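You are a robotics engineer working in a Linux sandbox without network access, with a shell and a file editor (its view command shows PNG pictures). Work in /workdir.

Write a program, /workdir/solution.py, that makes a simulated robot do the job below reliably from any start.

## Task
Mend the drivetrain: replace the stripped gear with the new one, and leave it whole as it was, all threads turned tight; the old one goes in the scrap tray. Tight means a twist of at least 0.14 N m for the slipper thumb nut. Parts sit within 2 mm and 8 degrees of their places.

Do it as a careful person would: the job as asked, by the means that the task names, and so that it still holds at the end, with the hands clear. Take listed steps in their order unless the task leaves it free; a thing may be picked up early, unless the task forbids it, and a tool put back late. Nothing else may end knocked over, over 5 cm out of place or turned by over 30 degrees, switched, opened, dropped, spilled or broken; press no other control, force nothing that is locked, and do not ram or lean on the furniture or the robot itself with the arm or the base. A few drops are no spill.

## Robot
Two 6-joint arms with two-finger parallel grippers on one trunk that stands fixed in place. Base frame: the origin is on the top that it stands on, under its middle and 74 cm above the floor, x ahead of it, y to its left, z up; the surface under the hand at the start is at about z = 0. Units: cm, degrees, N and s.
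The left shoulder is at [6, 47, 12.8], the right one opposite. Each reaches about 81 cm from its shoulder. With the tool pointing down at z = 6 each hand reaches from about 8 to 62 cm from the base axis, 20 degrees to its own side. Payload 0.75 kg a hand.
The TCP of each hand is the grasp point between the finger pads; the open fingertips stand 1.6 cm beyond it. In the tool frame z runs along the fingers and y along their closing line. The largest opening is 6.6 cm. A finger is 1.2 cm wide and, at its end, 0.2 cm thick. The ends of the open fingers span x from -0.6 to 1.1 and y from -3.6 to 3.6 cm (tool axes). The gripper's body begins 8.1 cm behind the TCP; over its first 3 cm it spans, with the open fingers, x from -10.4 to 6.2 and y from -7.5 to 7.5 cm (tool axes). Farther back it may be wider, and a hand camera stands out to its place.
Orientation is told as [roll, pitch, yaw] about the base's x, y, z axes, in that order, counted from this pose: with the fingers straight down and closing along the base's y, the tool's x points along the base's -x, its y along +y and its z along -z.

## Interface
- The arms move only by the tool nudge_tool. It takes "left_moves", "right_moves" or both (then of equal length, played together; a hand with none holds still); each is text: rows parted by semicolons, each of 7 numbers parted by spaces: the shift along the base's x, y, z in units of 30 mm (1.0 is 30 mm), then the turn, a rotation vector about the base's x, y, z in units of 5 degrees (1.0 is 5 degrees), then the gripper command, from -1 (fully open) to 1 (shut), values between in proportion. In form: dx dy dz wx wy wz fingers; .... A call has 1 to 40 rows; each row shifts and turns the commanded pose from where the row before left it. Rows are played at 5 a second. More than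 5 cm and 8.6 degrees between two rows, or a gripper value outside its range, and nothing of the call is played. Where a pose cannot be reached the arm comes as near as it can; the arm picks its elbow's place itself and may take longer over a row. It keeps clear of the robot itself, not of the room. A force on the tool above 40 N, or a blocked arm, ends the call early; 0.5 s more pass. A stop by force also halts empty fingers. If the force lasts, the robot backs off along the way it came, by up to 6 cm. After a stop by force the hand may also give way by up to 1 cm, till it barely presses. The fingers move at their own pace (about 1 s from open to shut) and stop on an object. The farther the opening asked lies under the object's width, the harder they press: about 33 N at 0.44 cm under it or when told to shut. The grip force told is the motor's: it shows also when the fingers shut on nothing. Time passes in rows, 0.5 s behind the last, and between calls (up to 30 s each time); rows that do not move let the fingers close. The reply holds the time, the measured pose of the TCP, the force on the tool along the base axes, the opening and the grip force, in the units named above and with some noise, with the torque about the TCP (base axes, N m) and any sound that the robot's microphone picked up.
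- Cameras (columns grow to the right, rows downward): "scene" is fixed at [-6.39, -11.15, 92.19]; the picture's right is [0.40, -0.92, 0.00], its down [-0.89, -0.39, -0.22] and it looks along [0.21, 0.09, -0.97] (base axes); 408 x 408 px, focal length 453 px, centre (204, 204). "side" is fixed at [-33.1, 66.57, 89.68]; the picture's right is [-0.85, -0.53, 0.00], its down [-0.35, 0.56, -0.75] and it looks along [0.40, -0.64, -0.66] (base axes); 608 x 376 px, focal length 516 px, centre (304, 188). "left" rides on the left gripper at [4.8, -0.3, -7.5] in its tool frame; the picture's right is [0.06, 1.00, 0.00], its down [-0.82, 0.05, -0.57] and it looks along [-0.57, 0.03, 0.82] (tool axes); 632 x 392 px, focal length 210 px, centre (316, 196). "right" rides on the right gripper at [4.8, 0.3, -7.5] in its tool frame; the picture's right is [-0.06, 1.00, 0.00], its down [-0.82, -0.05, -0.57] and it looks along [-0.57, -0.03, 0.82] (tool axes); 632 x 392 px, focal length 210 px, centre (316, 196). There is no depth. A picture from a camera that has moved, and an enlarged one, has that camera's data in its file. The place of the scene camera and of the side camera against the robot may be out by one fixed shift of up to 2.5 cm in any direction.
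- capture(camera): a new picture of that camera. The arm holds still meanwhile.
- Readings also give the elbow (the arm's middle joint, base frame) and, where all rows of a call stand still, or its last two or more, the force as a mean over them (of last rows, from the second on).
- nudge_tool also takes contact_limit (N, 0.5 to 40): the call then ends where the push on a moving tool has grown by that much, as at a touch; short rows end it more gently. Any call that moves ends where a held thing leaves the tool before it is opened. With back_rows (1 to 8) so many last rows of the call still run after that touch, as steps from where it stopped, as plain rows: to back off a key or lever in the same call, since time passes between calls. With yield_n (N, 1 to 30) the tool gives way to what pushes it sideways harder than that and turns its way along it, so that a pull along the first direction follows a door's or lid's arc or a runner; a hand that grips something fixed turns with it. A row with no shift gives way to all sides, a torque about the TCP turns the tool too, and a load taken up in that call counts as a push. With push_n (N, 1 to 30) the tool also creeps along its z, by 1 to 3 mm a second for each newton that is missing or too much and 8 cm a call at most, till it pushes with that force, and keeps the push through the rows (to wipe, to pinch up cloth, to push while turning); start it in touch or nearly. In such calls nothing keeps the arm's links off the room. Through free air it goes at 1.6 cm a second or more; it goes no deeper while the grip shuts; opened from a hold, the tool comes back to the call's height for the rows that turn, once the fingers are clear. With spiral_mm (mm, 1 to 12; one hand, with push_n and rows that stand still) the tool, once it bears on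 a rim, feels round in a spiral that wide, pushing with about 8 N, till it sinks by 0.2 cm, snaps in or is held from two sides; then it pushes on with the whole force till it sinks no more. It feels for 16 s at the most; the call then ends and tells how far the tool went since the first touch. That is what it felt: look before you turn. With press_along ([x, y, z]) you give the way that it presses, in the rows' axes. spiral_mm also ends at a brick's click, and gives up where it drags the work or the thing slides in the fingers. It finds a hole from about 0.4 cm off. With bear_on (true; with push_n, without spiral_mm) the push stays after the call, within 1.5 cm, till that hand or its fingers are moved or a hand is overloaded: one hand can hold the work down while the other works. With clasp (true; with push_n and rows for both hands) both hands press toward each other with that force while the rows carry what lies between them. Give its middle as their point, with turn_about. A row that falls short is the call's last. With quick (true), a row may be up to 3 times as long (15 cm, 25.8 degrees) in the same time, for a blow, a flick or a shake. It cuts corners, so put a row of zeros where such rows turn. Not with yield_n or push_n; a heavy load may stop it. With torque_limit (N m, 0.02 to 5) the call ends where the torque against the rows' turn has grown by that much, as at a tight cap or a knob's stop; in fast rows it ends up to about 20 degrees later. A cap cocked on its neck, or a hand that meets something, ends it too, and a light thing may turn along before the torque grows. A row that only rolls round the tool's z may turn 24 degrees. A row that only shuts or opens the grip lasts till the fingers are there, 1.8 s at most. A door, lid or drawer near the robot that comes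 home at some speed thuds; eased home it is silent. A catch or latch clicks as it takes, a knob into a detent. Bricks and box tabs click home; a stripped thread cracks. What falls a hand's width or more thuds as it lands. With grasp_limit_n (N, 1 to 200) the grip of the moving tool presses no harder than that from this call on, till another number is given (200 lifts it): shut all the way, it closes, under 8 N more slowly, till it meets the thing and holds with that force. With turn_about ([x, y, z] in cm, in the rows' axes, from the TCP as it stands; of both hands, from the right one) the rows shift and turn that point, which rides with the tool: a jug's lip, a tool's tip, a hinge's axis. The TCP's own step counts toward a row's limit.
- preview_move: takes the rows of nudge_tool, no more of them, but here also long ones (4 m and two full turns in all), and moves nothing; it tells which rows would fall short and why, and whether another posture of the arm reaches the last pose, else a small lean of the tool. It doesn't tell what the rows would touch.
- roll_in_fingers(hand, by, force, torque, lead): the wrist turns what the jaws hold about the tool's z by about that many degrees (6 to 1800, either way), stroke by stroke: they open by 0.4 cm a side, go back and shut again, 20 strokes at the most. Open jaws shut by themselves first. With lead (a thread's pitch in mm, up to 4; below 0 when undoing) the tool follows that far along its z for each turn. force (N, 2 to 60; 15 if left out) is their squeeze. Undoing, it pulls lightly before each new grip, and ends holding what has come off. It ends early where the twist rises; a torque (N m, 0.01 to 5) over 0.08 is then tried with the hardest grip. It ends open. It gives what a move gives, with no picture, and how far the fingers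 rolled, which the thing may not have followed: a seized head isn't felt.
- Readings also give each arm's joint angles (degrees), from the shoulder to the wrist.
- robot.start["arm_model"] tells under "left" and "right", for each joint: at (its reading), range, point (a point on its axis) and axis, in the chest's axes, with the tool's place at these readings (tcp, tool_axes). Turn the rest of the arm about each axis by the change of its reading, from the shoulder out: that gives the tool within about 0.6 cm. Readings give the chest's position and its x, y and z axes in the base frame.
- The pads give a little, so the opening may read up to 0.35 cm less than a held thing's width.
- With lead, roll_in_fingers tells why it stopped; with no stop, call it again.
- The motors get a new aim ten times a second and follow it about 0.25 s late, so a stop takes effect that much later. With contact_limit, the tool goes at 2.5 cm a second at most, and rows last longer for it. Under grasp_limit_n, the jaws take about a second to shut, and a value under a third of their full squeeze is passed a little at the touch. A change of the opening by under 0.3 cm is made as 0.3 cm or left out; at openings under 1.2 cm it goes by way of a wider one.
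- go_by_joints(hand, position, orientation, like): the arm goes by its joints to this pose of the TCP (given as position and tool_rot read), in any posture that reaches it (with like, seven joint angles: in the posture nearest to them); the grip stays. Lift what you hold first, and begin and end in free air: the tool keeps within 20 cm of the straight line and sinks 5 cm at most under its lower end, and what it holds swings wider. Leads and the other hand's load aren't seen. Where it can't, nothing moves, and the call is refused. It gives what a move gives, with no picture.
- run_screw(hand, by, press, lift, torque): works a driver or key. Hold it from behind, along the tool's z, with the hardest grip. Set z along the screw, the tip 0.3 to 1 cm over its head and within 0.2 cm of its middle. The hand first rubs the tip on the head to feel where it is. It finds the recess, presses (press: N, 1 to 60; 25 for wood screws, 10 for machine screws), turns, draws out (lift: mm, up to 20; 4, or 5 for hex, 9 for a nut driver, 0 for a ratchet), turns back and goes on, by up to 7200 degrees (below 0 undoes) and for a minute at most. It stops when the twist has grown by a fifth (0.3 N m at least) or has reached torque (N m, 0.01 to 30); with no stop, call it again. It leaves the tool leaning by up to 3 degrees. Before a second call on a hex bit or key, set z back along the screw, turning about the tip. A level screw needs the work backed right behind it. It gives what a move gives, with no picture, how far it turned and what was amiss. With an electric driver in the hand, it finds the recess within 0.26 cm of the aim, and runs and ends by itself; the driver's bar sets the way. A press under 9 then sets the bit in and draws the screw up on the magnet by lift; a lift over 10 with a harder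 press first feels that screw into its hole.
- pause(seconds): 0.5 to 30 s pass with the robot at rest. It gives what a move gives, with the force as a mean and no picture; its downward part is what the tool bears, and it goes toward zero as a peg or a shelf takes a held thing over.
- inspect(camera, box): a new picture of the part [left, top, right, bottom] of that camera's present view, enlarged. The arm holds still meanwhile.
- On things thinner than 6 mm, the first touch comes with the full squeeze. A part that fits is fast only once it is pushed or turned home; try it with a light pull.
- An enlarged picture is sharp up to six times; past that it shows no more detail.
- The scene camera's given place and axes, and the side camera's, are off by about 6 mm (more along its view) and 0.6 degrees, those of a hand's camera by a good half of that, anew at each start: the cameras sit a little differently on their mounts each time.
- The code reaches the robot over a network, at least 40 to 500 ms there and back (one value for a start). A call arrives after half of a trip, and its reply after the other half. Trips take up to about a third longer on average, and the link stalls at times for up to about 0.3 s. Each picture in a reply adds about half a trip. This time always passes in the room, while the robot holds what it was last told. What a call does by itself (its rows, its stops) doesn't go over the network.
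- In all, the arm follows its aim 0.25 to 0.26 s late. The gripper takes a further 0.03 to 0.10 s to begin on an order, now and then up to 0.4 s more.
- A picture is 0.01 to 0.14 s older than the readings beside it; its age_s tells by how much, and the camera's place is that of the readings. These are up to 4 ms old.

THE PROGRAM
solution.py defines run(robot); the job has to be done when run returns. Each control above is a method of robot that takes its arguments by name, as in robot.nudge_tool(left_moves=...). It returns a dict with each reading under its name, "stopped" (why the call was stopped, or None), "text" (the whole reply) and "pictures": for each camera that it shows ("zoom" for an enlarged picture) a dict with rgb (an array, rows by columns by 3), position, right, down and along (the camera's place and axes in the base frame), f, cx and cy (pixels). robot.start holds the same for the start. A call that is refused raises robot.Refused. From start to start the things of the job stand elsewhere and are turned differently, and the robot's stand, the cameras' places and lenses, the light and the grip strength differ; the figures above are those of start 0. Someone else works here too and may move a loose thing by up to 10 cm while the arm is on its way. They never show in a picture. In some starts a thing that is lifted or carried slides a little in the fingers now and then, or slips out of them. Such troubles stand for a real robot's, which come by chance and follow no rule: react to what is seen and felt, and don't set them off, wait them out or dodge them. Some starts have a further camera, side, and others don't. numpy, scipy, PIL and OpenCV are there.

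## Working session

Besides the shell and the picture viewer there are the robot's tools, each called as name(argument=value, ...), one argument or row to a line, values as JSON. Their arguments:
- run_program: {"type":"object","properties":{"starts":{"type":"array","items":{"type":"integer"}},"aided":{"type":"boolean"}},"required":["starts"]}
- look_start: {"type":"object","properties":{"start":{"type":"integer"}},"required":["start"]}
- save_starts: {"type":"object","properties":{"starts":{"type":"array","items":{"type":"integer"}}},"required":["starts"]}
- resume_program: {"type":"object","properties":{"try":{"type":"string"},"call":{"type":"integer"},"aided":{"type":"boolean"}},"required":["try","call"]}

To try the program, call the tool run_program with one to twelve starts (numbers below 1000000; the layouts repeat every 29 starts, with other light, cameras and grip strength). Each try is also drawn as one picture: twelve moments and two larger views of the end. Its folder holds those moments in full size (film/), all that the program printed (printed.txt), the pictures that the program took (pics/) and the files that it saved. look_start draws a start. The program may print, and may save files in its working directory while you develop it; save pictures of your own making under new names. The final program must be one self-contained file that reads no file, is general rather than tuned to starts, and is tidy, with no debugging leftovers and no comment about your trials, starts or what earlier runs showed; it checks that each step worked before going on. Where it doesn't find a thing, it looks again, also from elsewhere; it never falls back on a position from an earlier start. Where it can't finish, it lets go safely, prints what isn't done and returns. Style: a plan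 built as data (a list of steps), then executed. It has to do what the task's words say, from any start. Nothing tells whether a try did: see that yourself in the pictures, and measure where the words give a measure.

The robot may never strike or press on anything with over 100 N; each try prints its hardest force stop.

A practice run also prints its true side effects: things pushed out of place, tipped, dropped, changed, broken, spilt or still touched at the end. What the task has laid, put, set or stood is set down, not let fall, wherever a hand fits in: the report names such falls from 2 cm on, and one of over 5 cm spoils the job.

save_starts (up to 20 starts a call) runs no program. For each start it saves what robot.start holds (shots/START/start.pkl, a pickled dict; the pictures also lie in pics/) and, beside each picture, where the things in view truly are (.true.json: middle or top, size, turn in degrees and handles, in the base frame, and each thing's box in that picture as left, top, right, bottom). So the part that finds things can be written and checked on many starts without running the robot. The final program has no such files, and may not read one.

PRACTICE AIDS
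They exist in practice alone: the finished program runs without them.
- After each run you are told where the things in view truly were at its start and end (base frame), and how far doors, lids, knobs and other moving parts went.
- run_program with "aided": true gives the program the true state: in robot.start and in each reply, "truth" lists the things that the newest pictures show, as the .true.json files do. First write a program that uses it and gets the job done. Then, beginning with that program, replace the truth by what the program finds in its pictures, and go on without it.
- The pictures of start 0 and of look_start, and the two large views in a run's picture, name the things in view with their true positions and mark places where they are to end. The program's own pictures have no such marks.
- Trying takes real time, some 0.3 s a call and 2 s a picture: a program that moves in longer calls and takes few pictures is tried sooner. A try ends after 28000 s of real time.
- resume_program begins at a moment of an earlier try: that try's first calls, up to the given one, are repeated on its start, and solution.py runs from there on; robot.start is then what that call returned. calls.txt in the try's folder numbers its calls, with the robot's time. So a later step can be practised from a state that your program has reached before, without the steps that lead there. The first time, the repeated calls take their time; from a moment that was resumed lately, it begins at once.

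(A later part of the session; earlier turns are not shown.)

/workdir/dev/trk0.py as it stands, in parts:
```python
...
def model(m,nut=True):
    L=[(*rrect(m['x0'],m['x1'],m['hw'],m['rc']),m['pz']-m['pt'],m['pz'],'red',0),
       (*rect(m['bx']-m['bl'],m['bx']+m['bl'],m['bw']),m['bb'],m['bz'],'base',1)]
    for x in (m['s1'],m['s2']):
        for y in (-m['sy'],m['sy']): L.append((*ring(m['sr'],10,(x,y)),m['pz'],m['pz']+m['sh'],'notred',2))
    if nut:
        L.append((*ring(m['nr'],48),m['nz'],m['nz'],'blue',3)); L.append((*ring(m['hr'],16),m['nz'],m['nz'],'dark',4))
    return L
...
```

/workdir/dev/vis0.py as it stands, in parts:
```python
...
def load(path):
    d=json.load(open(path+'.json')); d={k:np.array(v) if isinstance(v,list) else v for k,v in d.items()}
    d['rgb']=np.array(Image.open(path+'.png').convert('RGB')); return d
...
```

View /workdir/dev/m.png

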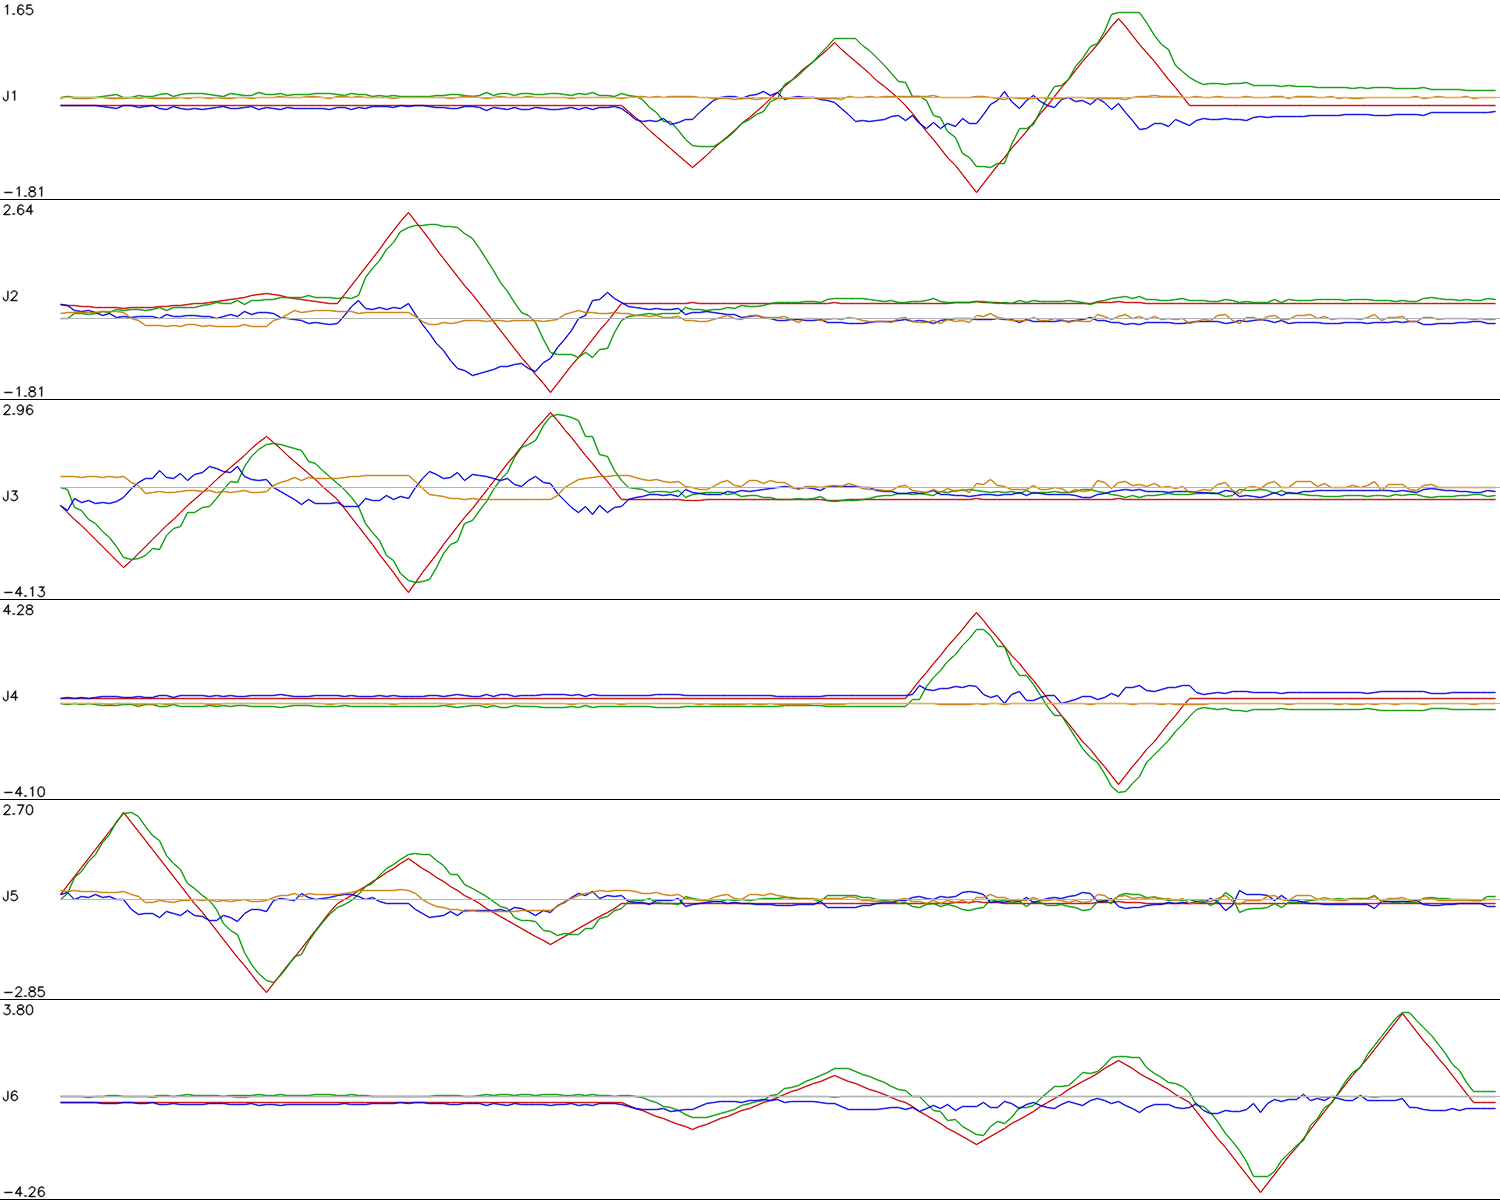

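```bash
mkdir -p /workdir/src; cd /workdir/src; cat > 10_geometry.py <<'E'
"""Mend the drivetrain: nut off, stripped gear to the scrap tray, new gear on, nut on and tight.

The arm's readings are millimetres and degrees off, so every grasp and every fit is steered by the
hand's own camera: outline models of the parts are fitted to its pictures, and the camera's seat on
the hand is found from the fingertips.  Units are cm, degrees and N; poses are 4 x 4 matrices.
"""
from collections import namedtuple

import cv2
import numpy as np
from scipy.ndimage import gaussian_filter1d
from scipy.spatial.transform import Rotation

inv, norm = np.linalg.inv, np.linalg.norm


class Trouble(Exception):
    """A step did not work."""


# ---------------------------------------------------------------------------------------- geometry

DOWN = np.diag([-1.0, 1.0, -1.0])  # tool axes with the fingers straight down, at zero yaw


def pose(rotation=np.eye(3), place=(0, 0, 0)):
    result = np.eye(4)
    result[:3, :3], result[:3, 3] = rotation, place
    return result


def turn(vector):
    return Rotation.from_rotvec(np.array(vector, float), degrees=True).as_matrix()


def turn_vector(rotation):
    return Rotation.from_matrix(rotation).as_rotvec(degrees=True)


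def upright(place, yaw=0.0):
    return pose(turn([0, 0, yaw]), place)


def pointing_down(place, yaw=0.0):
    return pose(turn([0, 0, yaw]) @ DOWN, place)


def shifted(frame, shift):
    return pose(frame[:3, :3], frame[:3, 3] + shift)


def apply(frame, points):
    return np.asarray(points, float) @ frame[:3, :3].T + frame[:3, 3]


def difference(goal, now):
    """The shift and the turn vector that lead from one pose to another."""
    return np.r_[goal[:3, 3] - now[:3, 3], turn_vector(goal[:3, :3] @ now[:3, :3].T)]


def yaw_of(frame):
    return float(np.degrees(np.arctan2(-frame[0, 1], frame[1, 1])))


def lean_of(frame):
    return float(np.degrees(np.arccos(min(1.0, abs(frame[2, 2])))))


def levelling(frame):
    """The least rotation that stands the frame's z axis upright."""
    axis = np.cross(frame[:3, 2], [0, 0, 1])
    return turn(axis / max(norm(axis), 1e-9) * np.degrees(np.arctan2(norm(axis), frame[2, 2])))


def wrapped(angle, period=360.0):
    return (angle + period / 2) % period - period / 2


E
cat > 20_shapes.py <<'E'
# ------------------------------------------------------------------------------ shapes of the parts

# A shape is a list of upright prisms.  Each has outline points with outward normals, a height range,
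# and the mix of R, G and B that falls on leaving it (None: the prism only hides what lies below it).
# "teeth" is the pitch of a toothed outline; "face" is "far" where only the far top edge shows.
Prism = namedtuple("Prism", "xy normals low high colour teeth face", defaults=(0.0, "all"))

RED, GREY_ON_RED, GREY_ON_WOOD = (1, -1.3, 0), (-1, 1.3, 0), (-1, -0.3, 0.6)
BLUE, DARK_ON_BLUE = (-1, 0, 1), (0, 0, -1)


def circle(radius, count, centre=(0, 0)):
    angles = np.arange(count) * 2 * np.pi / count
    normals = np.c_[np.cos(angles), np.sin(angles)]
    return normals * radius + centre, normals


def polygon(corners, spacing, margin=0.03):
    points, normals = [], []
    for a, b in zip(corners, np.roll(corners, -1, 0)):
        count = max(2, round(norm(b - a) / spacing))
        along = margin + (1 - 2 * margin) * (np.arange(count) + 0.5) / count
        points.append(a + along[:, None] * (b - a))
        normals.append(np.tile([b[1] - a[1], a[0] - b[0]] / norm(b - a), (count, 1)))
    return np.vstack(points), np.vstack(normals)


def rectangle(middle, length, width, spacing, radius=0.0):
    corners = []
    for k, (sx, sy) in enumerate([(1, 1), (-1, 1), (-1, -1), (1, -1)]):
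        for angle in np.radians(90 * k + np.array([0, 30, 60, 90] if radius else [0])):
            corners.append((middle + sx * (length / 2 - radius) + radius * np.cos(angle),
                            sy * (width / 2 - radius) + radius * np.sin(angle)))
    return polygon(np.array(corners), spacing)


GEAR_RADIUS, GEAR_HEIGHT = 2.5, 1.0
NUT_RADIUS, NUT_HEIGHT = 1.1, 1.4
PLATE_TOP, GEAR_SEAT, NUT_SEAT, STUD_TOP = 7.0, 7.5, 8.5, 9.1
PINION_X = 3.25

# The motor unit: origin on the bench under the shaft, x toward the pinion.
MOTOR = [
    Prism(*rectangle(0.505, 10.2, 5.19, 0.25, 1.16), 6.79, PLATE_TOP, RED),
    Prism(*rectangle(1.62, 14.97, 9.96, 0.4), 0.05, 1.49, GREY_ON_WOOD),
    Prism(*rectangle(0.5, 10.6, 5.4, 2.0), 1.5, 6.79, None),
    Prism(*circle(0.9, 12, (PINION_X, 0)), 7.1, 8.6, None),
    Prism(*circle(GEAR_RADIUS, 24), GEAR_SEAT, NUT_SEAT, None),
    Prism(*circle(NUT_RADIUS, 12), NUT_SEAT, NUT_SEAT + NUT_HEIGHT, None),
] + [Prism(*circle(0.28, 10, (x, side * y)), PLATE_TOP, PLATE_TOP + 0.05, GREY_ON_RED)
     for x, y in ((-3.6, 1.5), (4.0, 1.4)) for side in (-1, 1)]

# Loose parts: origin in the middle of the underside.
NUT = [
    Prism(*circle(1.1, 48), 0.0, NUT_HEIGHT, BLUE, 0.17),
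    Prism(*circle(0.27, 16), NUT_HEIGHT, NUT_HEIGHT, DARK_ON_BLUE),
]

# One finger at the widest opening, in tool axes, as the hand's camera sees its outline:
# outer edge, end, inner edge.
WIDEST, FINGERTIP = 6.6, 1.6
FINGER_EDGES = np.array([[(1.309, 4.206, -0.5), (0.835, 3.454, 1.6)],
                         [(0.835, 3.303, 1.6), (-0.153, 3.303, 1.6)],
                         [(-0.153, 3.303, 1.6), (-1.45, 3.621, -2.5)]])
FINGER_ROOT = np.array([(2.3, 6.4, -4.5), (-1.9, 3.3, -4.5), (-1.9, 6.4, -4.5)])


E
cat > 30_vision.py <<'E'
# ------------------------------------------------------------------------------------------- vision

Fit = namedtuple("Fit", "pose share count")  # share of the visible outline that was met, and its points


def told_camera(picture):
    axes = np.array([picture["right"], picture["down"], picture["along"]], float).T
    return pose(Rotation.from_matrix(axes).as_matrix(), picture["position"])


class View:
    """A picture, the pose of its camera, and the point clouds of bodies that block its view."""

    def __init__(self, picture, camera, blockers=()):
        self.rgb = np.asarray(picture["rgb"], np.float32)
        self.f, self.centre = float(picture["f"]), np.array([picture["cx"], picture["cy"]], float)
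        self.camera, self.blockers = camera, list(blockers)

    def project(self, points):
        q = apply(inv(self.camera), points)
        return q[..., :2] / np.maximum(q[..., 2:], 0.1) * self.f + self.centre

    def sample(self, pixels):
        flat = (pixels.reshape(len(pixels), -1, 2) - 0.5).astype(np.float32)
        values = cv2.remap(self.rgb, flat, None, cv2.INTER_LINEAR, borderMode=cv2.BORDER_REPLICATE)
        return values.reshape(pixels.shape[:-1] + (3,))

    def shows(self, pixels, blockers=(), margin=3):
        """Which pixels lie in the picture and clear of the blocking bodies."""
        height, width = self.rgb.shape[:2]
        mask = np.zeros((height, width), np.uint8)
        for cloud in self.blockers + list(blockers):
            hull = cv2.convexHull(np.clip(self.project(cloud), -9000, 9000).astype(np.int32))
            cv2.fillConvexPoly(mask, hull, 1)
            cv2.polylines(mask, [hull], True, 1, 2 * margin)
        u, v = pixels[..., 0], pixels[..., 1]
        inside = (u > margin) & (u < width - margin) & (v > margin) & (v < height - margin)
        return inside & (mask[np.clip(v, 0, height - 1).astype(int), np.clip(u, 0, width - 1).astype(int)] == 0)

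    def from_above(self, middle, height, half_size, cell):
        """The picture redrawn as a map of a level plane: colours, what is seen, and each cell's place."""
        steps = np.arange(-half_size, half_size + cell / 2, cell)
        x, y = np.meshgrid(middle[0] + steps, middle[1] + steps)
        places = np.dstack([x, y, np.full(x.shape, height)])
        pixels = self.project(places)
        return self.sample(pixels), self.shows(pixels, margin=1), places


def cloud_of(prism, frame):
    return apply(frame, np.vstack([np.c_[prism.xy, np.full(len(prism.xy), z)] for z in (prism.low, prism.high)]))


def image_normals(view, points, tangents, outward):
    """Pixels of outline points, with the outline's unit tangent and outward normal in the picture."""
    pixels = view.project(points)
    along = view.project(points + 0.01 * tangents) - pixels
    along /= np.maximum(norm(along, axis=1, keepdims=True), 1e-9)
    across = np.c_[along[:, 1], -along[:, 0]]
    across *= np.sign(((view.project(points + 0.01 * outward) - pixels) * across).sum(1))[:, None]
    return pixels, along, across


def find_edges(view, pixels, along, across, colour, reach, teeth=0.0):
    """Searches across an outline for the steepest fall of a colour mix; toothed ones by their tips."""
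    offsets = np.arange(-reach - 2, reach + 2.01, 0.5)
    sideways = np.linspace(-1, 1, 9 if teeth else 3) * max(1.0, 0.55 * teeth)
    grid = (pixels[:, None, None] + offsets[None, :, None, None] * across[:, None, None]
            + sideways[None, None, :, None] * along[:, None, None])
    mix = view.sample(grid) @ np.array(colour, np.float32)
    fall = -gaussian_filter1d(mix.max(2) if teeth else mix.mean(2), 1.5, axis=1, order=1)[:, 3:-3]
    best = fall.argmax(1)
    peak = np.clip(best, 1, fall.shape[1] - 2)
    a, b, c = (fall[np.arange(len(pixels)), peak + k] for k in (-1, 0, 1))
    offset = offsets[3:-3][peak] + 0.25 * (a - c) / np.minimum(a - 2 * b + c, -1e-6)
    return pixels + offset[:, None] * across, (best == peak) & (b > 2.0)


def match_outline(view, shape, frame, reach):
    """For the visible outline of a shape: its points, the edges found for them, the edges' normals."""
    eye = apply(inv(frame), view.camera[:3, 3])
    matches = []
    for prism in shape:
        if prism.colour is None:
            continue
        near = ((eye[:2] - prism.xy) * prism.normals).sum(1) > 0
        points = np.c_[prism.xy, np.where(near, prism.low, prism.high)]
        outward = np.c_[prism.normals, np.zeros(len(points))] @ frame[:3, :3].T
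        pixels, along, across = image_normals(view, apply(frame, points), np.cross(frame[:3, 2], outward), outward)
        above = [cloud_of(other, frame) for other in shape
                 if other.low >= prism.high - 0.01 and other.high > other.low + 0.1]
        keep = view.shows(pixels, above) & ~(near & (prism.face == "far"))
        if keep.any():
            teeth = prism.teeth * view.f / norm(eye - points[0])
            edges, met = find_edges(view, pixels[keep], along[keep], across[keep], prism.colour, reach, teeth)
            matches.append((points[keep], edges, across[keep], met))
    return [np.concatenate(column) for column in zip(*matches)]


def solve_pose(view, frame, points, edges, normals, guess, doubt, scale):
    """Robust least squares on the distances to the edges, held to the guess within the given doubt."""
    pivot = points.mean(0)

    def moved(base, x):
        return base @ pose(place=pivot) @ pose(turn(x[3:]), x[:3]) @ pose(place=-pivot)

    def misses(candidate):
        return ((view.project(apply(candidate, points)) - edges) * normals).sum(1)

    stiffness = np.diag(1 / np.square(doubt))
    for _ in range(6):
        miss = misses(frame)
        slope = np.array([(misses(moved(frame, 1e-3 * axis)) - miss) * 1e3 for axis in np.eye(6)]).T
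        weighted = slope.T / (1 + (miss / scale) ** 2)
        drift = inv(guess) @ frame
        drift = np.r_[apply(drift, pivot) - pivot, turn_vector(drift[:3, :3])]
        frame = moved(frame, -np.linalg.solve(weighted @ slope + stiffness, weighted @ miss + stiffness @ drift))
    return frame, misses(frame)


def fit_shape(view, shape, guess, reach, doubt=(1, 1, 1, 4, 4, 10)):
    """Fits a shape to the picture's edges, from a guess that is up to reach (cm) off."""
    depth = norm(apply(guess, [0, 0, shape[0].high]) - view.camera[:3, 3])
    frame, pixels = guess, max(3.0, reach * view.f / depth)
    for pixels in list(np.geomspace(pixels, 3.0, 5)) + [3.0]:
        match = match_outline(view, shape, frame, pixels)
        if not match or match[3].sum() < 8:
            return Fit(guess, 0.0, 0)
        points, edges, normals, met = match
        frame, miss = solve_pose(view, frame, points[met], edges[met], normals[met], guess, doubt, pixels / 5)
    count = int((abs(miss) < 1.2).sum())
    return Fit(frame, count / len(met), count)


def fit_fingertips(view):
    """The tool's pose and the share of the open fingers' outline met, in a view given in tool axes."""
    points, tangents = [], []
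    for side in (1, -1):
        for (a, b), ends in zip(FINGER_EDGES * [1, side, 1], ((0, 0.9), (0.15, 0.85), (0.05, 1))):
            points.append(a + np.linspace(*ends, 14)[:, None] * (b - a))
            tangents.append(np.tile(side * (b - a) / norm(b - a), (14, 1)))
    points, tangents = np.vstack(points), np.vstack(tangents)
    outward = np.cross(points - view.camera[:3, 3], tangents)
    pixels, along, across = image_normals(view, points, tangents, outward)
    steps = np.arange(-0.9, 0.91, 0.06)
    shifts = np.stack(np.meshgrid(steps, steps, np.arange(-1.4, 1.41, 0.2)), -1).reshape(-1, 3) @ view.camera[:3, :3].T
    pixels = view.project(points + shifts[:, None])
    step = np.log(view.sample(pixels + 1.5 * across)[..., 0] + 10) - np.log(view.sample(pixels - 1.5 * across)[..., 0] + 10)
    frame = pose(place=shifts[np.clip(step, 0, 0.4).mean(1).argmax()])
    for reach in (4, 3, 2):
        pixels, along, across = image_normals(view, apply(frame, points), tangents, outward)
        edges, met = find_edges(view, pixels, along, across, (-1, 0, 0), reach)
        if met.sum() < 8:
            return Fit(np.eye(4), 0.0, 0)
        frame, miss = solve_pose(view, frame, points[met], edges[met], across[met], np.eye(4), (1, 1, 1, 0.1, 0.1, 0.1), 0.6)
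    return Fit(frame, float((abs(miss) < 0.8).sum() / len(points)), int(met.sum()))


def redness(rgb):
    return (rgb[..., 0] - rgb[..., 1:].max(-1)) / (rgb[..., 0] + 15)


def best_matches(evidence, places, cell, template, size, yaws, count):
    """The best places and yaws of a template, a function of x and y, on a map; best first."""
    steps = np.arange(-size, size + cell / 2, cell)
    x, y = np.meshgrid(steps, steps)
    scores = []
    for yaw in np.radians(yaws):
        kernel = template(x * np.cos(yaw) + y * np.sin(yaw), y * np.cos(yaw) - x * np.sin(yaw)).astype(np.float32)
        scores.append(cv2.filter2D(evidence.astype(np.float32), -1, kernel / kernel[kernel > 0].sum(),
                                   borderType=cv2.BORDER_CONSTANT))
    score, which = np.max(scores, 0), np.argmax(scores, 0)
    found = []
    for _ in range(count):
        at = np.unravel_index(score.argmax(), score.shape)
        found.append((float(score[at]), places[at][:2], float(yaws[which[at]])))
        score[norm(places - places[at], axis=-1) < 0.5 * size] = -1
    return found


def plate_template(x, y):
    plate = (abs(x - 0.5) < 5.1) & (abs(y) < 2.6)
    band = (abs(x - 0.5) < 6.3) & (abs(y) < 3.8) & ~plate
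    radius = np.hypot(x, y)
    return 1.0 * (plate & (radius > 2.6) & (np.hypot(x - PINION_X, y) > 0.9)) - 0.7 * band - 1.0 * (radius < 1.2)


def detect_motor(view, middle, half_size):
    """The motor unit, by its red plate; a printed one does not pass for want of a base below it."""
    rgb, seen, places = view.from_above(middle, PLATE_TOP, half_size, 0.25)
    red = np.clip((redness(rgb) - 0.3) / 0.25, 0, 1) * seen
    fits = []
    for score, place, yaw in best_matches(red, places, 0.25, plate_template, 8.0, np.arange(0, 180, 5), 3):
        if score > 0.25:
            plate = apply(upright([*place, 0], yaw), [0.25, 0, 0])
            for flipped in (yaw, yaw - 180):
                guess = upright(plate, flipped) @ pose(place=(-0.25, 0, 0))
                fit = fit_shape(view, MOTOR[:1] + MOTOR[3:6], guess, 1.2, (2, 2, 2, 1, 1, 10))
                fits.append(fit_shape(view, MOTOR, fit_shape(view, MOTOR, fit.pose, 1.0).pose, 0.4))
    fits = [fit for fit in fits if fit.share > 0.6 and fit.count > 70 and lean_of(fit.pose) < 12]
    return max(fits, key=lambda fit: fit.share, default=None)


E
cat > 40_hand.py <<'E'
# -------------------------------------------------------------------------------------------- hands

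JOINTS = [0, 1, 3, 4, 5, 6]  # the moving ones among the seven that are told
DEAD_BAND = np.array([0.27, 0.7, 0.5, 0.25, 0.3, 0.2])  # how far each joint's friction lets it trail
LEAST_STEP = np.array([0.2, 0.08, 0.3, 0.05, 0.05, 0.3])  # smaller errors are left to other joints
OPEN, SHUT = -1.0, 1.0


class Hand:
    """One arm with its gripper and camera.  Its poses are the readings, with their tilt put right."""

    def __init__(self, robot, side):
        self.robot, self.side = robot, side
        self.model = robot.start["arm_model"][side]
        self.tilt = np.eye(3)
        self.grip = OPEN
        self.trail = np.zeros(6)  # where each joint stands in its dead band, from -1 to 1
        self.load = None  # a held part's shape and its pose in tool axes
        self.read(robot.start)
        self.mount = inv(self.told) @ told_camera(robot.start["pictures"][side])

    def read(self, reply):
        self.reply = reply
        turned = Rotation.from_euler("xyz", reply[self.side + "_tool_rot"], degrees=True).as_matrix()
        self.told = pose(turned @ DOWN, reply[self.side + "_position"])
        self.joints = np.array(reply[self.side + "_joint angles"], float)[JOINTS]
        self.gap = float(reply[self.side + "_finger_gap"])
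        self.force = np.array(reply.get(self.side + "_mean force", reply[self.side + "_ft_force"]), float)
        return reply

    @property
    def pose(self):
        return pose(self.tilt @ self.told[:3, :3], self.told[:3, 3])

    @property
    def place(self):
        return self.told[:3, 3].copy()

    def kinematics(self, joints):
        """The tool's pose and the Jacobian (cm and degrees for each degree) at these joint angles."""
        frame, axes = pose(place=self.reply["chest position"]), []
        for index, angle in zip(JOINTS, joints):
            axis, point = np.array(self.model["axis"][index]), np.array(self.model["point"][index])
            axes.append((frame[:3, :3] @ axis, apply(frame, point)))
            rotation = turn(axis * (angle - self.model["at"][index]))
            frame = frame @ pose(rotation, point - rotation @ point)
        frame = frame @ pose(Rotation.from_matrix(np.transpose(self.model["tool_axes"])).as_matrix(), self.model["tcp"])
        return frame, np.array([np.r_[np.radians(np.cross(axis, frame[:3, 3] - point)), axis] for axis, point in axes]).T

    def play(self, motion, pace=2.0, rest=1, **options):
        """Plays a shift and turn in equal rows of at most pace cm, then some rows at rest."""
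        count = int(np.ceil(max(norm(motion[:3]) / pace, norm(motion[3:]) / 7.0, 1e-6)))
        for done in range(0, count, 36):
            rows = [np.array(motion) / count / [3, 3, 3, 5, 5, 5]] * min(36, count - done) + [np.zeros(6)] * rest
            text = "; ".join(" ".join(f"{value:.4f}" for value in (*row, self.grip)) for row in rows)
            if self.read(self.robot.nudge_tool(**{self.side + "_moves": text}, **options))["stopped"]:
                self.trail[:] = 0
                break
        return self.reply["stopped"]

    def advance(self, motion, pace=2.0, **options):
        """Moves by a shift and turn, taking up the dead band of each joint that has to reverse."""
        before, jacobian = self.joints, self.kinematics(self.joints)[1]
        if norm(motion[:3]) > 2 or norm(motion[3:]) > 8:
            joints = before
            for _ in range(8):
                joints = joints + np.linalg.lstsq(self.kinematics(joints)[1], motion / 8, rcond=1e-3)[0]
            jacobian = self.kinematics(joints)[1]
        wanted = np.linalg.lstsq(jacobian, motion, rcond=1e-3)[0]
        extra = np.where(abs(wanted) > 0.02, (np.sign(wanted) - self.trail) * DEAD_BAND * 0.8, 0)
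        stopped = self.play(motion + jacobian @ extra, pace, **options)
        if not stopped:
            went = self.joints - before
            self.trail = np.clip(self.trail + (wanted + extra - went) / DEAD_BAND, -1, 1)
            self.trail = np.where((abs(went) > 0.15) & (went * wanted > 0), np.sign(wanted), self.trail)
        return stopped

    def error_to(self, goal):
        return difference(pose(self.tilt.T @ goal[:3, :3], goal[:3, 3]), self.told)

    def trim(self, error):
        """The part of a small error that is worth moving for, with the wrist making the finest steps."""
        jacobian = self.kinematics(self.joints)[1]
        weights = np.array([1, 1, 0.5, 0.03, 0.03, 0.03])
        moving = np.ones(6, bool)
        for group in ([0, 2], [1, 5], [3, 4]):
            step = np.linalg.lstsq(jacobian * moving * weights[:, None], error * weights, rcond=1e-4)[0]
            moving[group] = abs(step[group]) > LEAST_STEP[group]
        return jacobian @ (step * moving)

    def go(self, goal, within=0.5, height=None, pace=2.0, tries=6):
        """Goes straight to a pose through free air, and corrects until it is that close."""
        height = height or max(within, 0.12)
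        for attempt in range(tries + 1):
            error = self.error_to(goal)
            DEBUG and print('   go', self.side, attempt, error.round(2), self.trail.round(1), self.force.round(0))
            if norm(error[:2]) < within and abs(error[2]) < height and norm(error[3:]) < 0.9 + 3 * within:
                return True
            if attempt < tries:
                large = norm(error[:3]) > 1 or norm(error[3:]) > 4
                if self.advance(error if large else self.trim(error), pace):
                    DEBUG and print('   STOP', self.reply['stopped'])
        return False

    def set_gap(self, gap, **options):
        self.grip = float(np.clip(1 - 2 * gap / WIDEST, OPEN, SHUT))
        self.play(np.zeros(6), rest=2, **options)

    def blockers(self):
        finger = np.vstack([FINGER_EDGES.reshape(-1, 3), FINGER_ROOT]) - [0, (WIDEST - self.gap) / 2, 0]
        return [apply(self.pose, finger * [1, side, 1]) for side in (1, -1)]

    def look(self, at=None):
        """A new view: the whole picture, or one enlarged so that it just shows the given points."""
        whole = View(self.robot.start["pictures"][self.side], self.pose @ self.mount)
        if at is not None:
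            pixels, size = whole.project(at), np.array(whole.rgb.shape[1::-1])
            low, high = np.clip(pixels.min(0) - 10, 0, size), np.clip(pixels.max(0) + 10, 0, size)
            extent = size * np.clip(((high - low) / size).max(), 0.25, 1.0)
            low = np.clip((low + high - extent) / 2, 0, size - extent)
            if extent[0] < 0.9 * size[0]:
                reply = self.robot.inspect(camera=self.side, box=[int(v) for v in (*low, *(low + extent))])
                return View(reply["pictures"]["zoom"], whole.camera, self.blockers())
        return View(self.robot.capture(camera=self.side)["pictures"][self.side], whole.camera, self.blockers())

    def level_by(self, frame):
        """Puts the tilt right by a thing seen that truly stands upright; gives its corrected pose."""
        rotation = levelling(frame)
        self.tilt = rotation @ self.tilt
        return pose(place=self.place) @ pose(rotation) @ pose(place=-self.place) @ frame


E
cat > ../dev/dbg.py <<'E'
DEBUG = False
import pickle
np.set_printoptions(suppress=True, linewidth=200, precision=3)
_N = [0]
def truth(reply, name):
    return next((t for t in reply.get('truth', []) if t['name'] == name), None)
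def keep(view, tag, **extra):
    _N[0] += 1
    d = dict(rgb=view.rgb.astype(np.uint8), f=view.f, cx=view.centre[0], cy=view.centre[1], camera=view.camera, blockers=view.blockers, **extra)
    pickle.dump(d, open('v%03d_%s.pkl' % (_N[0], tag), 'wb'))
    cv2.imwrite('v%03d_%s.jpg' % (_N[0], tag), d['rgb'][..., ::-1])
    return view
def unkeep(path):
    d = pickle.load(open(path, 'rb')); v = View(d, d['camera'], d['blockers']); v.extra = d; return v
def overlay(view, shape, frame, k=1.5, im=None):
    im = cv2.resize(view.rgb.astype(np.uint8), None, fx=k, fy=k, interpolation=cv2.INTER_CUBIC) if im is None else im
    m = match_outline(view, shape, frame, 3.0)
    if m:
        pts, edges, nor, met = m; uv = view.project(apply(frame, pts)); e = ((uv - edges) * nor).sum(1)
        for u, o, r in zip(uv, met, e):
            cv2.circle(im, tuple(np.clip(u * k, -9999, 9999).astype(int).tolist()), 1, (0, 255, 0) if o and abs(r) < 1.2 else (255, 255, 0) if o else (255, 0, 255), -1)
    return im
def show(f): return '%s lean %s yaw %.2f' % (f[:3, 3].round(2), (-turn_vector(levelling(f))[:2]).round(2), yaw_of(f))
E
cat > ../dev/build.sh <<'E'
#!/bin/bash
# build.sh [experiment.py]: library + debug helpers + experiment -> solution.py ; also dev/lib.py
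cd /workdir
cat src/[1-8]*.py dev/dbg.py > dev/lib.py
if [ -n "$1" ]; then cat dev/lib.py "$1" > solution.py; fi
E
chmod +x ../dev/build.sh
cat > ../dev/e1.py <<'E'
def seat_camera(hand, pics):
    rgb = np.max([p['rgb'] for p in pics], 0)
    fit = fit_fingertips(View(dict(pics[0], rgb=rgb), hand.mount))
    print(hand.side, 'fingers', fit.pose[:3, 3].round(2), fit.share)
    hand.mount = inv(fit.pose) @ hand.mount
def see_motor(hand, motor, tag='m', reach=0.5):
    view = hand.look(np.vstack([cloud_of(MOTOR[0], motor), cloud_of(MOTOR[1], motor)]))
    fit = fit_shape(view, MOTOR, motor, reach); keep(view, tag, motor=fit.pose, tool=hand.pose)
    m = hand.level_by(fit.pose)
    print('  motor', hand.side, apply(m, [0, 0, 9]).round(2), 'yaw %.2f' % yaw_of(m), 'tilt', turn_vector(hand.tilt).round(2), 'share %.2f' % fit.share, fit.count)
    return m
def run(robot):
    global DEBUG
    L, R = Hand(robot, 'left'), Hand(robot, 'right')
    print(L.place, R.place)
    L.go(pointing_down([20, 30, 24]), 2)
    for h, s in ((R, -1), (L, 1)):
        pics = [robot.start['pictures'][h.side]]
        h.go(pointing_down([20, 25 * s, 24], -40 * s), 2); pics.append(robot.capture(camera=h.side)['pictures'][h.side])
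        h.go(pointing_down([17, 0, 23]), 2); pics.append(robot.capture(camera=h.side)['pictures'][h.side])
        seat_camera(h, pics)
        view = keep(View(pics[-1], h.pose @ h.mount, h.blockers()), 'survey')
        fit = detect_motor(view, (17, -2), 18); print(fit.share, fit.count)
        motor = h.level_by(fit.pose)
        DEBUG = True
        for dz, yaw in ((16, 0), (13, 0), (12.5, 80), (12.5, -80), (12.5, 0)):
            h.go(pointing_down(apply(motor, [0, 0, dz]), yaw), 0.05); motor = see_motor(h, motor)
        DEBUG = False
        h.go(pointing_down([18, 0, 22]), 2); h.go(pointing_down([20, 30 * s, 24]), 2)
E
../dev/build.sh dev/e1.py
```

```text
(no output)
```

run_program(
  starts=[0],
  aided=true,
)

```text
start 0: the program ran to its end; ended at 107 s after 76 calls; force stops 0; side effects: none; picture: runs/008_start0/film.png
truly, at the start (base frame, cm): motor unit middle [19.8, -2.2, 4.5], turned -69.0 degrees; new gear middle [18.2, 19.0, 1.9], turned -96.0 degrees; slipper thumb nut middle [19.3, -0.7, 9.2], turned -69.0 degrees; stripped gear middle [19.3, -0.7, 8.0], turned -69.0 degrees; scrap top [16.3, -24.1, 0.4], turned -67.0 degrees; leaflet middle [43.0, 0.1, 13.3], turned -78.0 degrees; spares board middle [15.7, 19.2, 1.0], turned -96.0 degrees; scrap tray middle [16.3, -24.1, 1.4], turned -67.0 degrees; orange phase lead middle [40.4, -45.9, 1.0]; orange bullet plug middle [49.6, -43.7, 1.3], turned -90.0 degrees; second lead board middle [42.8, -45.9, 0.4], turned -90.0 degrees; orange bullet plug middle [49.6, -48.1, 1.3], turned -90.0 degrees; blue phase lead middle [40.4, 41.7, 1.0]; blue bullet plug middle [49.5, 39.5, 1.3], turned -90.0 degrees; blue bullet plug middle [49.5, 43.9, 1.3], turned -90.0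 degrees; first lead board middle [42.8, 46.2, 0.4], turned -90.0 degrees
truly, at the end (base frame, cm): motor unit middle [19.8, -2.2, 4.5], turned -69.0 degrees; new gear middle [18.2, 19.0, 1.9], turned -96.0 degrees; slipper thumb nut middle [19.3, -0.7, 9.2], turned -69.0 degrees; stripped gear middle [19.3, -0.7, 8.0], turned -69.0 degrees; scrap top [16.3, -24.1, 0.4], turned -67.0 degrees; scrap tray middle [16.3, -24.1, 1.4], turned -67.0 degrees; spares board middle [15.7, 19.2, 1.0], turned -96.0 degrees; blue phase lead middle [40.4, 41.7, 1.0]; orange phase lead middle [40.4, -45.9, 1.0]; second lead board middle [42.8, -45.9, 0.4], turned -90.0 degrees; first lead board middle [42.8, 46.2, 0.4], turned -90.0 degrees; yellow phase lead middle [40.3, 50.7, 1.0]; orange bullet plug middle [49.6, -43.7, 1.3], turned -90.0 degrees; blue bullet plug middle [49.5, 39.5, 1.3], turned -90.0 degrees; blue bullet plug middle [49.5, 43.9, 1.3], turned -90.0 degrees; orange bullet plug middle [49.6, -48.1, 1.3], turned -90.0 degrees
1] [ 1. -1. -1. -1.  1.  0.] [ 1. -6. -4.]
  motor left [19.07 -1.21  9.04] yaw -70.21 tilt [ 0.43  1.15 -0.  ] share 1.00 202
   go left 0 [-0.01  0.   -3.17  0.27  0.45  0.21] [ 1. -1. -1. -1.  1.  0.] [ 1. -6. -4.]
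   go left 1 [ 0.   -0.17 -0.2   0.27 -0.15 -0.19] [-1.   1.   1.   1.  -1.   0.9] [-0. -1.  4.]
   go left 2 [-0.02 -0.03  0.02  0.07 -0.45 -0.29] [-1.   1.  -1.   1.   1.   0.4] [-3.  8.  0.]
  motor left [19.07 -1.24  9.05] yaw -70.36 tilt [ 0.43  1.18 -0.  ] share 1.00 174
   go left 0 [-0.02 -0.06 -0.47 -1.26  0.25 79.69] [-1.   1.  -1.   1.   1.   0.4] [-3.  8.  0.]
   go left 1 [-0.04  0.11 -0.1  -0.97  1.55  0.01] [ 1.   1.   0.4 -1.  -1.   1. ] [-3. 13. -3.]
   go left 2 [-0.06  0.04  0.19 -0.28 -0.3  -0.1 ] [-1. -1.  1.  1. -1. -1.] [  5. -17.   1.]
   go left 3 [-0.05 -0.02  0.02  0.04 -0.25 -0.1 ] [-1. -1.  1.  1. -1. -1.] [  5. -18.   1.]
   go left 4 [ 0.13  0.01  0.01  0.23 -0.89  0.01] [-1.  -0.9  1.   1.  -0.7 -0.5] [ 2. -9. -3.]
   go left 5 [ 0.07  0.03 -0.02  0.06  0.46 -0.  ] [ 1.  -0.7  1.  -1.  -1.   1. ] [  4. -14.  -0.]
   go left 6 [-0.12 -0.02 -0.02  0.17 -0.07 -0.1 ] [-1.  -0.7  0.8  1.  -0.7 -1. ] [  3. -13.  -0.]
  motor left [19.04 -1.24  9.01] yaw -70.33 tilt [ 0.51  1.02 -0.  ] share 0.99 196
   go left 0 [  -0.15   -0.02   -0.06    3.     -1.52 -160.07] [-1.  -0.7  0.8  1.  -0.7 -1. ] [  3. -13.  -0.]
   go left 1 [-0.01  0.03 -0.62 -2.76 -0.9   0.09] [ 1.  1. -1. -1.  1. -1.] [-3. 14. -3.]
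   go left 2 [-0.    0.04  0.46 -0.47 -0.09  0.3 ] [ 0.6 -1.   1.  -1.  -1.  -1. ] [  5. -19.   2.]
   go left 3 [ 0.01 -0.    0.1  -0.17 -0.04  0.3 ] [ 0.6 -1.   0.8 -1.   0.7 -1. ] [  4. -15.  -1.]
  motor left [19.04 -1.24  9.05] yaw -70.31 tilt [ 0.62  1.36 -0.  ] share 0.99 225
   go left 0 [ 0.01 -0.    0.14 -1.87  0.35 80.28] [ 0.6 -1.   0.8 -1.   0.7 -1. ] [  4. -15.  -1.]
   go left 1 [ 0.14 -0.14 -0.58 -1.32  1.74  0.06] [ 1. -1.  1. -1. -1.  1.] [-2.  8. -4.]
   go left 2 [-0.3   0.06 -0.24  0.08  0.04 -0.29] [-1. -1.  1.  1. -1. -1.] [ 2. -9.  3.]
   go left 3 [ 0.22  0.04  0.08 -0.12 -0.26  0.11] [ 1.  -1.   1.   0.2 -1.  -1. ] [ 2. -5.  2.]
   go left 4 [ 0.05 -0.    0.07 -0.32  0.34  0.4 ] [ 1.  -1.   1.  -1.  -1.  -0.5] [ 2. -2.  0.]
   go left 5 [-0.06 -0.03  0.08 -0.22  0.04  0.1 ] [-1.  -1.   0.8  1.  -1.  -0.5] [ 2. -7.  3.]
   go left 6 [-0.08 -0.04  0.08 -0.22  0.04  0.  ] [-1.  -1.   0.8  1.  -1.  -1. ] [ 1. -4. -0.]
  motor left [19.05 -1.22  9.05] yaw -70.38 tilt [ 0.45  1.18 -0.  ] share 1.00 173
```

```bash
cd /workdir; cat $(ls -d runs/* | tail -1)/printed.txt | cut -c1-150
```

```text
[32.76 12.94 23.12] [ 35.68 -21.47  23.16]
right fingers [ 0.1   0.29 -0.57] 1.0
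1.0 197
   go right 0 [ 1.36  0.79 -6.05  3.3   2.75 -2.31] [ 1.  1. -1. -1.  1.  1.] [ -4. -17.  -8.]
   go right 1 [-0.    0.03  0.54  0.36 -0.32  0.13] [-1.  1.  1.  1. -1. -1.] [ 3. 12.  4.]
   go right 2 [-0.04 -0.04 -0.35 -0.24 -0.22  0.06] [-1. -1. -1.  1.  1. -1.] [-1. -0. -6.]
   go right 3 [-0.   -0.01 -0.15 -0.34 -0.22  0.06] [-1. -1.  1.  1. -1. -1.] [ 5. 18.  3.]
   go right 4 [ 0.12  0.1   0.04 -0.04 -0.52  0.05] [-1.   0.8  0.2  0.2  0.8 -1. ] [1. 7. 4.]
   go right 5 [-0.    0.13  0.06  0.16 -0.32  0.04] [-1.  1. -1. -1.  1. -1.] [ -6. -14.  -6.]
   go right 6 [-0.03 -0.06  0.06 -0.14 -0.32  0.05] [-1.   0.7 -0.4  0.7 -1.  -1. ] [ -4. -14.  -3.]
  motor right [18.53 -0.35  9.18] yaw -68.88 tilt [-2.41 -2.35  0.  ] share 1.00 205
   go right 0 [ 0.05  0.02 -2.86  0.01 -0.35  0.05] [-1.   0.7 -0.4  0.7 -1.  -1. ] [ -4. -14.  -3.]
   go right 1 [ 0.15 -0.16 -0.11 -0.29  0.05 -0.04] [ 1.  1.  1. -1. -1. -1.] [1. 4. 4.]
   go right 2 [-0.02  0.19  0.19  0.61 -0.05  0.22] [-1.   1.   0.4 -1.   1.  -1. ] [-2. -4.  2.]
   go right 3 [-0.01 -0.08  0.18 -0.19 -0.15  0.35] [-1.  -0.8  0.4  1.  -1.  -1. ] [ 2. 10. -1.]
   go right 4 [ 0.05  0.08  0.07  0.11 -0.25  0.34] [-1.  -1.   0.4  1.   1.  -1. ] [ 2.  9. -4.]
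   go right 5 [-0.09  0.02  0.03 -0.19 -0.05 -0.25] [-0.6 -1.   0.4 -0.9 -1.  -1. ] [ 2.  9. -1.]
   go right 6 [-0.09 -0.06 -0.01 -0.39 -0.05 -0.14] [-0.6 -0.9  0.4  1.  -0.3 -1. ] [ 4. 12. -1.]
  motor right [18.53 -0.32  9.17] yaw -69.22 tilt [-2.33 -2.26  0.  ] share 1.00 179
   go right 0 [-0.09 -0.03 -0.52  2.87 -3.69 79.71] [-0.6 -0.9  0.4  1.  -0.3 -1. ] [ 4. 12. -1.]
   go right 1 [ 0.21  0.13  0.13  0.88 -1.95 -0.09] [ 1.  1.  1. -1. -1. -1.] [ -4. -13.  -3.]
   go right 2 [-0.16 -0.11  0.1   0.52  0.05 -0.24] [ 1. -1.  1. -1. -1.  1.] [ 3. 11. -2.]
   go right 3 [ 0.04 -0.18 -0.16 -0.45 -0.29 -0.06] [ 0.6 -1.   1.   1.  -1.   1. ] [ 5. 18.  2.]
   go right 4 [ 0.04  0.09 -0.04 -0.01 -0.06 -0.15] [ 0.6 -0.7  1.  -1.   0.9  0.5] [ 5. 18.  2.]
   go right 5 [-0.05  0.   -0.05 -0.37  0.2  -0.14] [ 0.6 -0.6  0.8 -0.2 -1.   0.5] [ 6. 14.  1.]
   go right 6 [ 0.02  0.09 -0.23 -0.01 -0.06 -0.15] [ 0.6  1.  -1.   0.9  1.   0.5] [ -3. -11.  -5.]
  motor right [18.5  -0.32  9.16] yaw -69.14 tilt [-2.37 -2.08  0.01] share 0.99 186
   go right 0 [  -0.01    0.09   -0.24   -6.16    6.52 -159.9 ] [ 0.6  1.  -1.   0.9  1.   0.5] [ -3. -11.  -5.]
   go right 1 [ 0.24 -0.11 -0.27  2.62  0.11 -0.66] [ 1.  1. -1. -1.  1.  1.] [-0. -3.  1.]
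   go right 2 [-0.29  0.08  0.37  0.17 -0.44  1.23] [-1. -1.  1.  1. -1.  1.] [ 6. 18.  0.]
   go right 3 [ 0.12 -0.05  0.04 -0.24  0.2  -0.54] [ 1.  -1.   0.8 -1.  -0.3 -1. ] [ 4. 12. -2.]
   go right 4 [ 0.04  0.12 -0.01  0.24  0.39 -0.13] [ 1.   0.8 -1.  -1.   1.   1. ] [ -2. -11.  -5.]
   go right 5 [-0.05 -0.02 -0.14 -0.11  0.63 -0.22] [ 1.   0.8 -0.4 -0.6 -1.   1. ] [ -3. -12.  -3.]
   go right 6 [-0.02 -0.07 -0.15 -0.19  0.52 -0.12] [ 1.   1.  -0.4  1.   1.   1. ] [ -4. -10.  -3.]
  motor right [18.53 -0.33  9.13] yaw -69.21 tilt [-2.55 -2.23  0.01] share 1.00 226
   go right 0 [ 0.01 -0.08 -0.18  2.64 -3.01 79.75] [ 1.   1.  -0.4  1.   1.   1. ] [ -4. -10.  -3.]
   go right 1 [-0.04 -0.05 -0.14  0.75 -1.27  0.1 ] [-1.  1. -1.  1.  1. -1.] [ -6. -15.  -3.]
   go right 2 [-0.01 -0.07  0.28  0.05  0.03  0.04] [ 1. -1.  1. -1. -1.  1.] [ 6. 18.  1.]
   go right 3 [ 0.08  0.3   0.11  0.75 -0.07  0.01] [ 1.  -1.   1.  -0.6  1.   1. ] [ 1.  3. -5.]
   go right 4 [-0.14 -0.26 -0.21 -0.75  0.63  0.07] [ 0.6 -1.  -1.   0.6 -1.   1. ] [-0.  0. -6.]
   go right 5 [ 0.04 -0.14 -0.28 -0.35  0.23  0.15] [ 0.6  0.9 -0.8  1.   1.   1. ] [ 1. -1.  1.]
   go right 6 [ 0.01  0.28  0.19  0.65  0.23 -0.08] [ 0.6  1.   1.  -1.   0.7 -1. ] [1. 5. 4.]
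  motor right [18.53 -0.28  9.18] yaw -69.23 tilt [-2.35 -2.38  0.  ] share 0.99 167
left fingers [ 0.04  0.09 -0.28] 1.0
1.0 201
   go left 0 [ 1.83 -1.87 -6.7  -1.75 -0.39  1.58] [ 1.  1. -1. -1.  1.  1.] [-3.  9. -3.]
   go left 1 [-0.15 -0.15  0.35 -0.05 -0.42 -0.19] [-1.  1.  1.  1. -1.  1.] [ 1. -5.  4.]
   go left 2 [ 0.15  0.06 -0.1   0.15  0.28  0.41] [ 1.   1.  -1.  -1.   1.   0.5] [-4. 13. -4.]
   go left 3 [-0.12  0.   -0.1   0.25 -0.12  0.01] [-1.   1.  -1.   1.   1.   0.5] [-3.  9. -2.]
   go left 4 [ 0.07  0.   -0.05 -0.25 -0.11  0.2 ] [ 1.   1.  -1.  -0.6  1.   0.5] [-1.  5.  0.]
   go left 5 [-0.   -0.05  0.33 -0.35  0.09  0.2 ] [ 1.  -0.9  1.  -1.  -1.   0.5] [  5. -16.   2.]
   go left 6 [-0.03  0.03 -0.14  0.05  0.58  0.21] [ 1. -1. -1. -1.  1.  0.] [ 1. -6. -4.]
  motor left [19.07 -1.21  9.04] yaw -70.21 tilt [ 0.43  1.15 -0.  ] share 1.00 202
   go left 0 [-0.01  0.   -3.17  0.27  0.45  0.21] [ 1. -1. -1. -1.  1.  0.] [ 1. -6. -4.]
   go left 1 [ 0.   -0.17 -0.2   0.27 -0.15 -0.19] [-1.   1.   1.   1.  -1.   0.9] [-0. -1.  4.]
   go left 2 [-0.02 -0.03  0.02  0.07 -0.45 -0.29] [-1.   1.  -1.   1.   1.   0.4] [-3.  8.  0.]
  motor left [19.07 -1.24  9.05] yaw -70.36 tilt [ 0.43  1.18 -0.  ] share 1.00 174
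   go left 0 [-0.02 -0.06 -0.47 -1.26  0.25 79.69] [-1.   1.  -1.   1.   1.   0.4] [-3.  8.  0.]
   go left 1 [-0.04  0.11 -0.1  -0.97  1.55  0.01] [ 1.   1.   0.4 -1.  -1.   1. ] [-3. 13. -3.]
   go left 2 [-0.06  0.04  0.19 -0.28 -0.3  -0.1 ] [-1. -1.  1.  1. -1. -1.] [  5. -17.   1.]
   go left 3 [-0.05 -0.02  0.02  0.04 -0.25 -0.1 ] [-1. -1.  1.  1. -1. -1.] [  5. -18.   1.]
   go left 4 [ 0.13  0.01  0.01  0.23 -0.89  0.01] [-1.  -0.9  1.   1.  -0.7 -0.5] [ 2. -9. -3.]
   go left 5 [ 0.07  0.03 -0.02  0.06  0.46 -0.  ] [ 1.  -0.7  1.  -1.  -1.   1. ] [  4. -14.  -0.]
   go left 6 [-0.12 -0.02 -0.02  0.17 -0.07 -0.1 ] [-1.  -0.7  0.8  1.  -0.7 -1. ] [  3. -13.  -0.]
  motor left [19.04 -1.24  9.01] yaw -70.33 tilt [ 0.51  1.02 -0.  ] share 0.99 196
   go left 0 [  -0.15   -0.02   -0.06    3.     -1.52 -160.07] [-1.  -0.7  0.8  1.  -0.7 -1. ] [  3. -13.  -0.]
   go left 1 [-0.01  0.03 -0.62 -2.76 -0.9   0.09] [ 1.  1. -1. -1.  1. -1.] [-3. 14. -3.]
   go left 2 [-0.    0.04  0.46 -0.47 -0.09  0.3 ] [ 0.6 -1.   1.  -1.  -1.  -1. ] [  5. -19.   2.]
   go left 3 [ 0.01 -0.    0.1  -0.17 -0.04  0.3 ] [ 0.6 -1.   0.8 -1.   0.7 -1. ] [  4. -15.  -1.]
  motor left [19.04 -1.24  9.05] yaw -70.31 tilt [ 0.62  1.36 -0.  ] share 0.99 225
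   go left 0 [ 0.01 -0.    0.14 -1.87  0.35 80.28] [ 0.6 -1.   0.8 -1.   0.7 -1. ] [  4. -15.  -1.]
   go left 1 [ 0.14 -0.14 -0.58 -1.32  1.74  0.06] [ 1. -1.  1. -1. -1.  1.] [-2.  8. -4.]
   go left 2 [-0.3   0.06 -0.24  0.08  0.04 -0.29] [-1. -1.  1.  1. -1. -1.] [ 2. -9.  3.]
   go left 3 [ 0.22  0.04  0.08 -0.12 -0.26  0.11] [ 1.  -1.   1.   0.2 -1.  -1. ] [ 2. -5.  2.]
   go left 4 [ 0.05 -0.    0.07 -0.32  0.34  0.4 ] [ 1.  -1.   1.  -1.  -1.  -0.5] [ 2. -2.  0.]
   go left 5 [-0.06 -0.03  0.08 -0.22  0.04  0.1 ] [-1.  -1.   0.8  1.  -1.  -0.5] [ 2. -7.  3.]
   go left 6 [-0.08 -0.04  0.08 -0.22  0.04  0.  ] [-1.  -1.   0.8  1.  -1.  -1. ] [ 1. -4. -0.]
  motor left [19.05 -1.22  9.05] yaw -70.38 tilt [ 0.45  1.18 -0.  ] share 1.00 173
```

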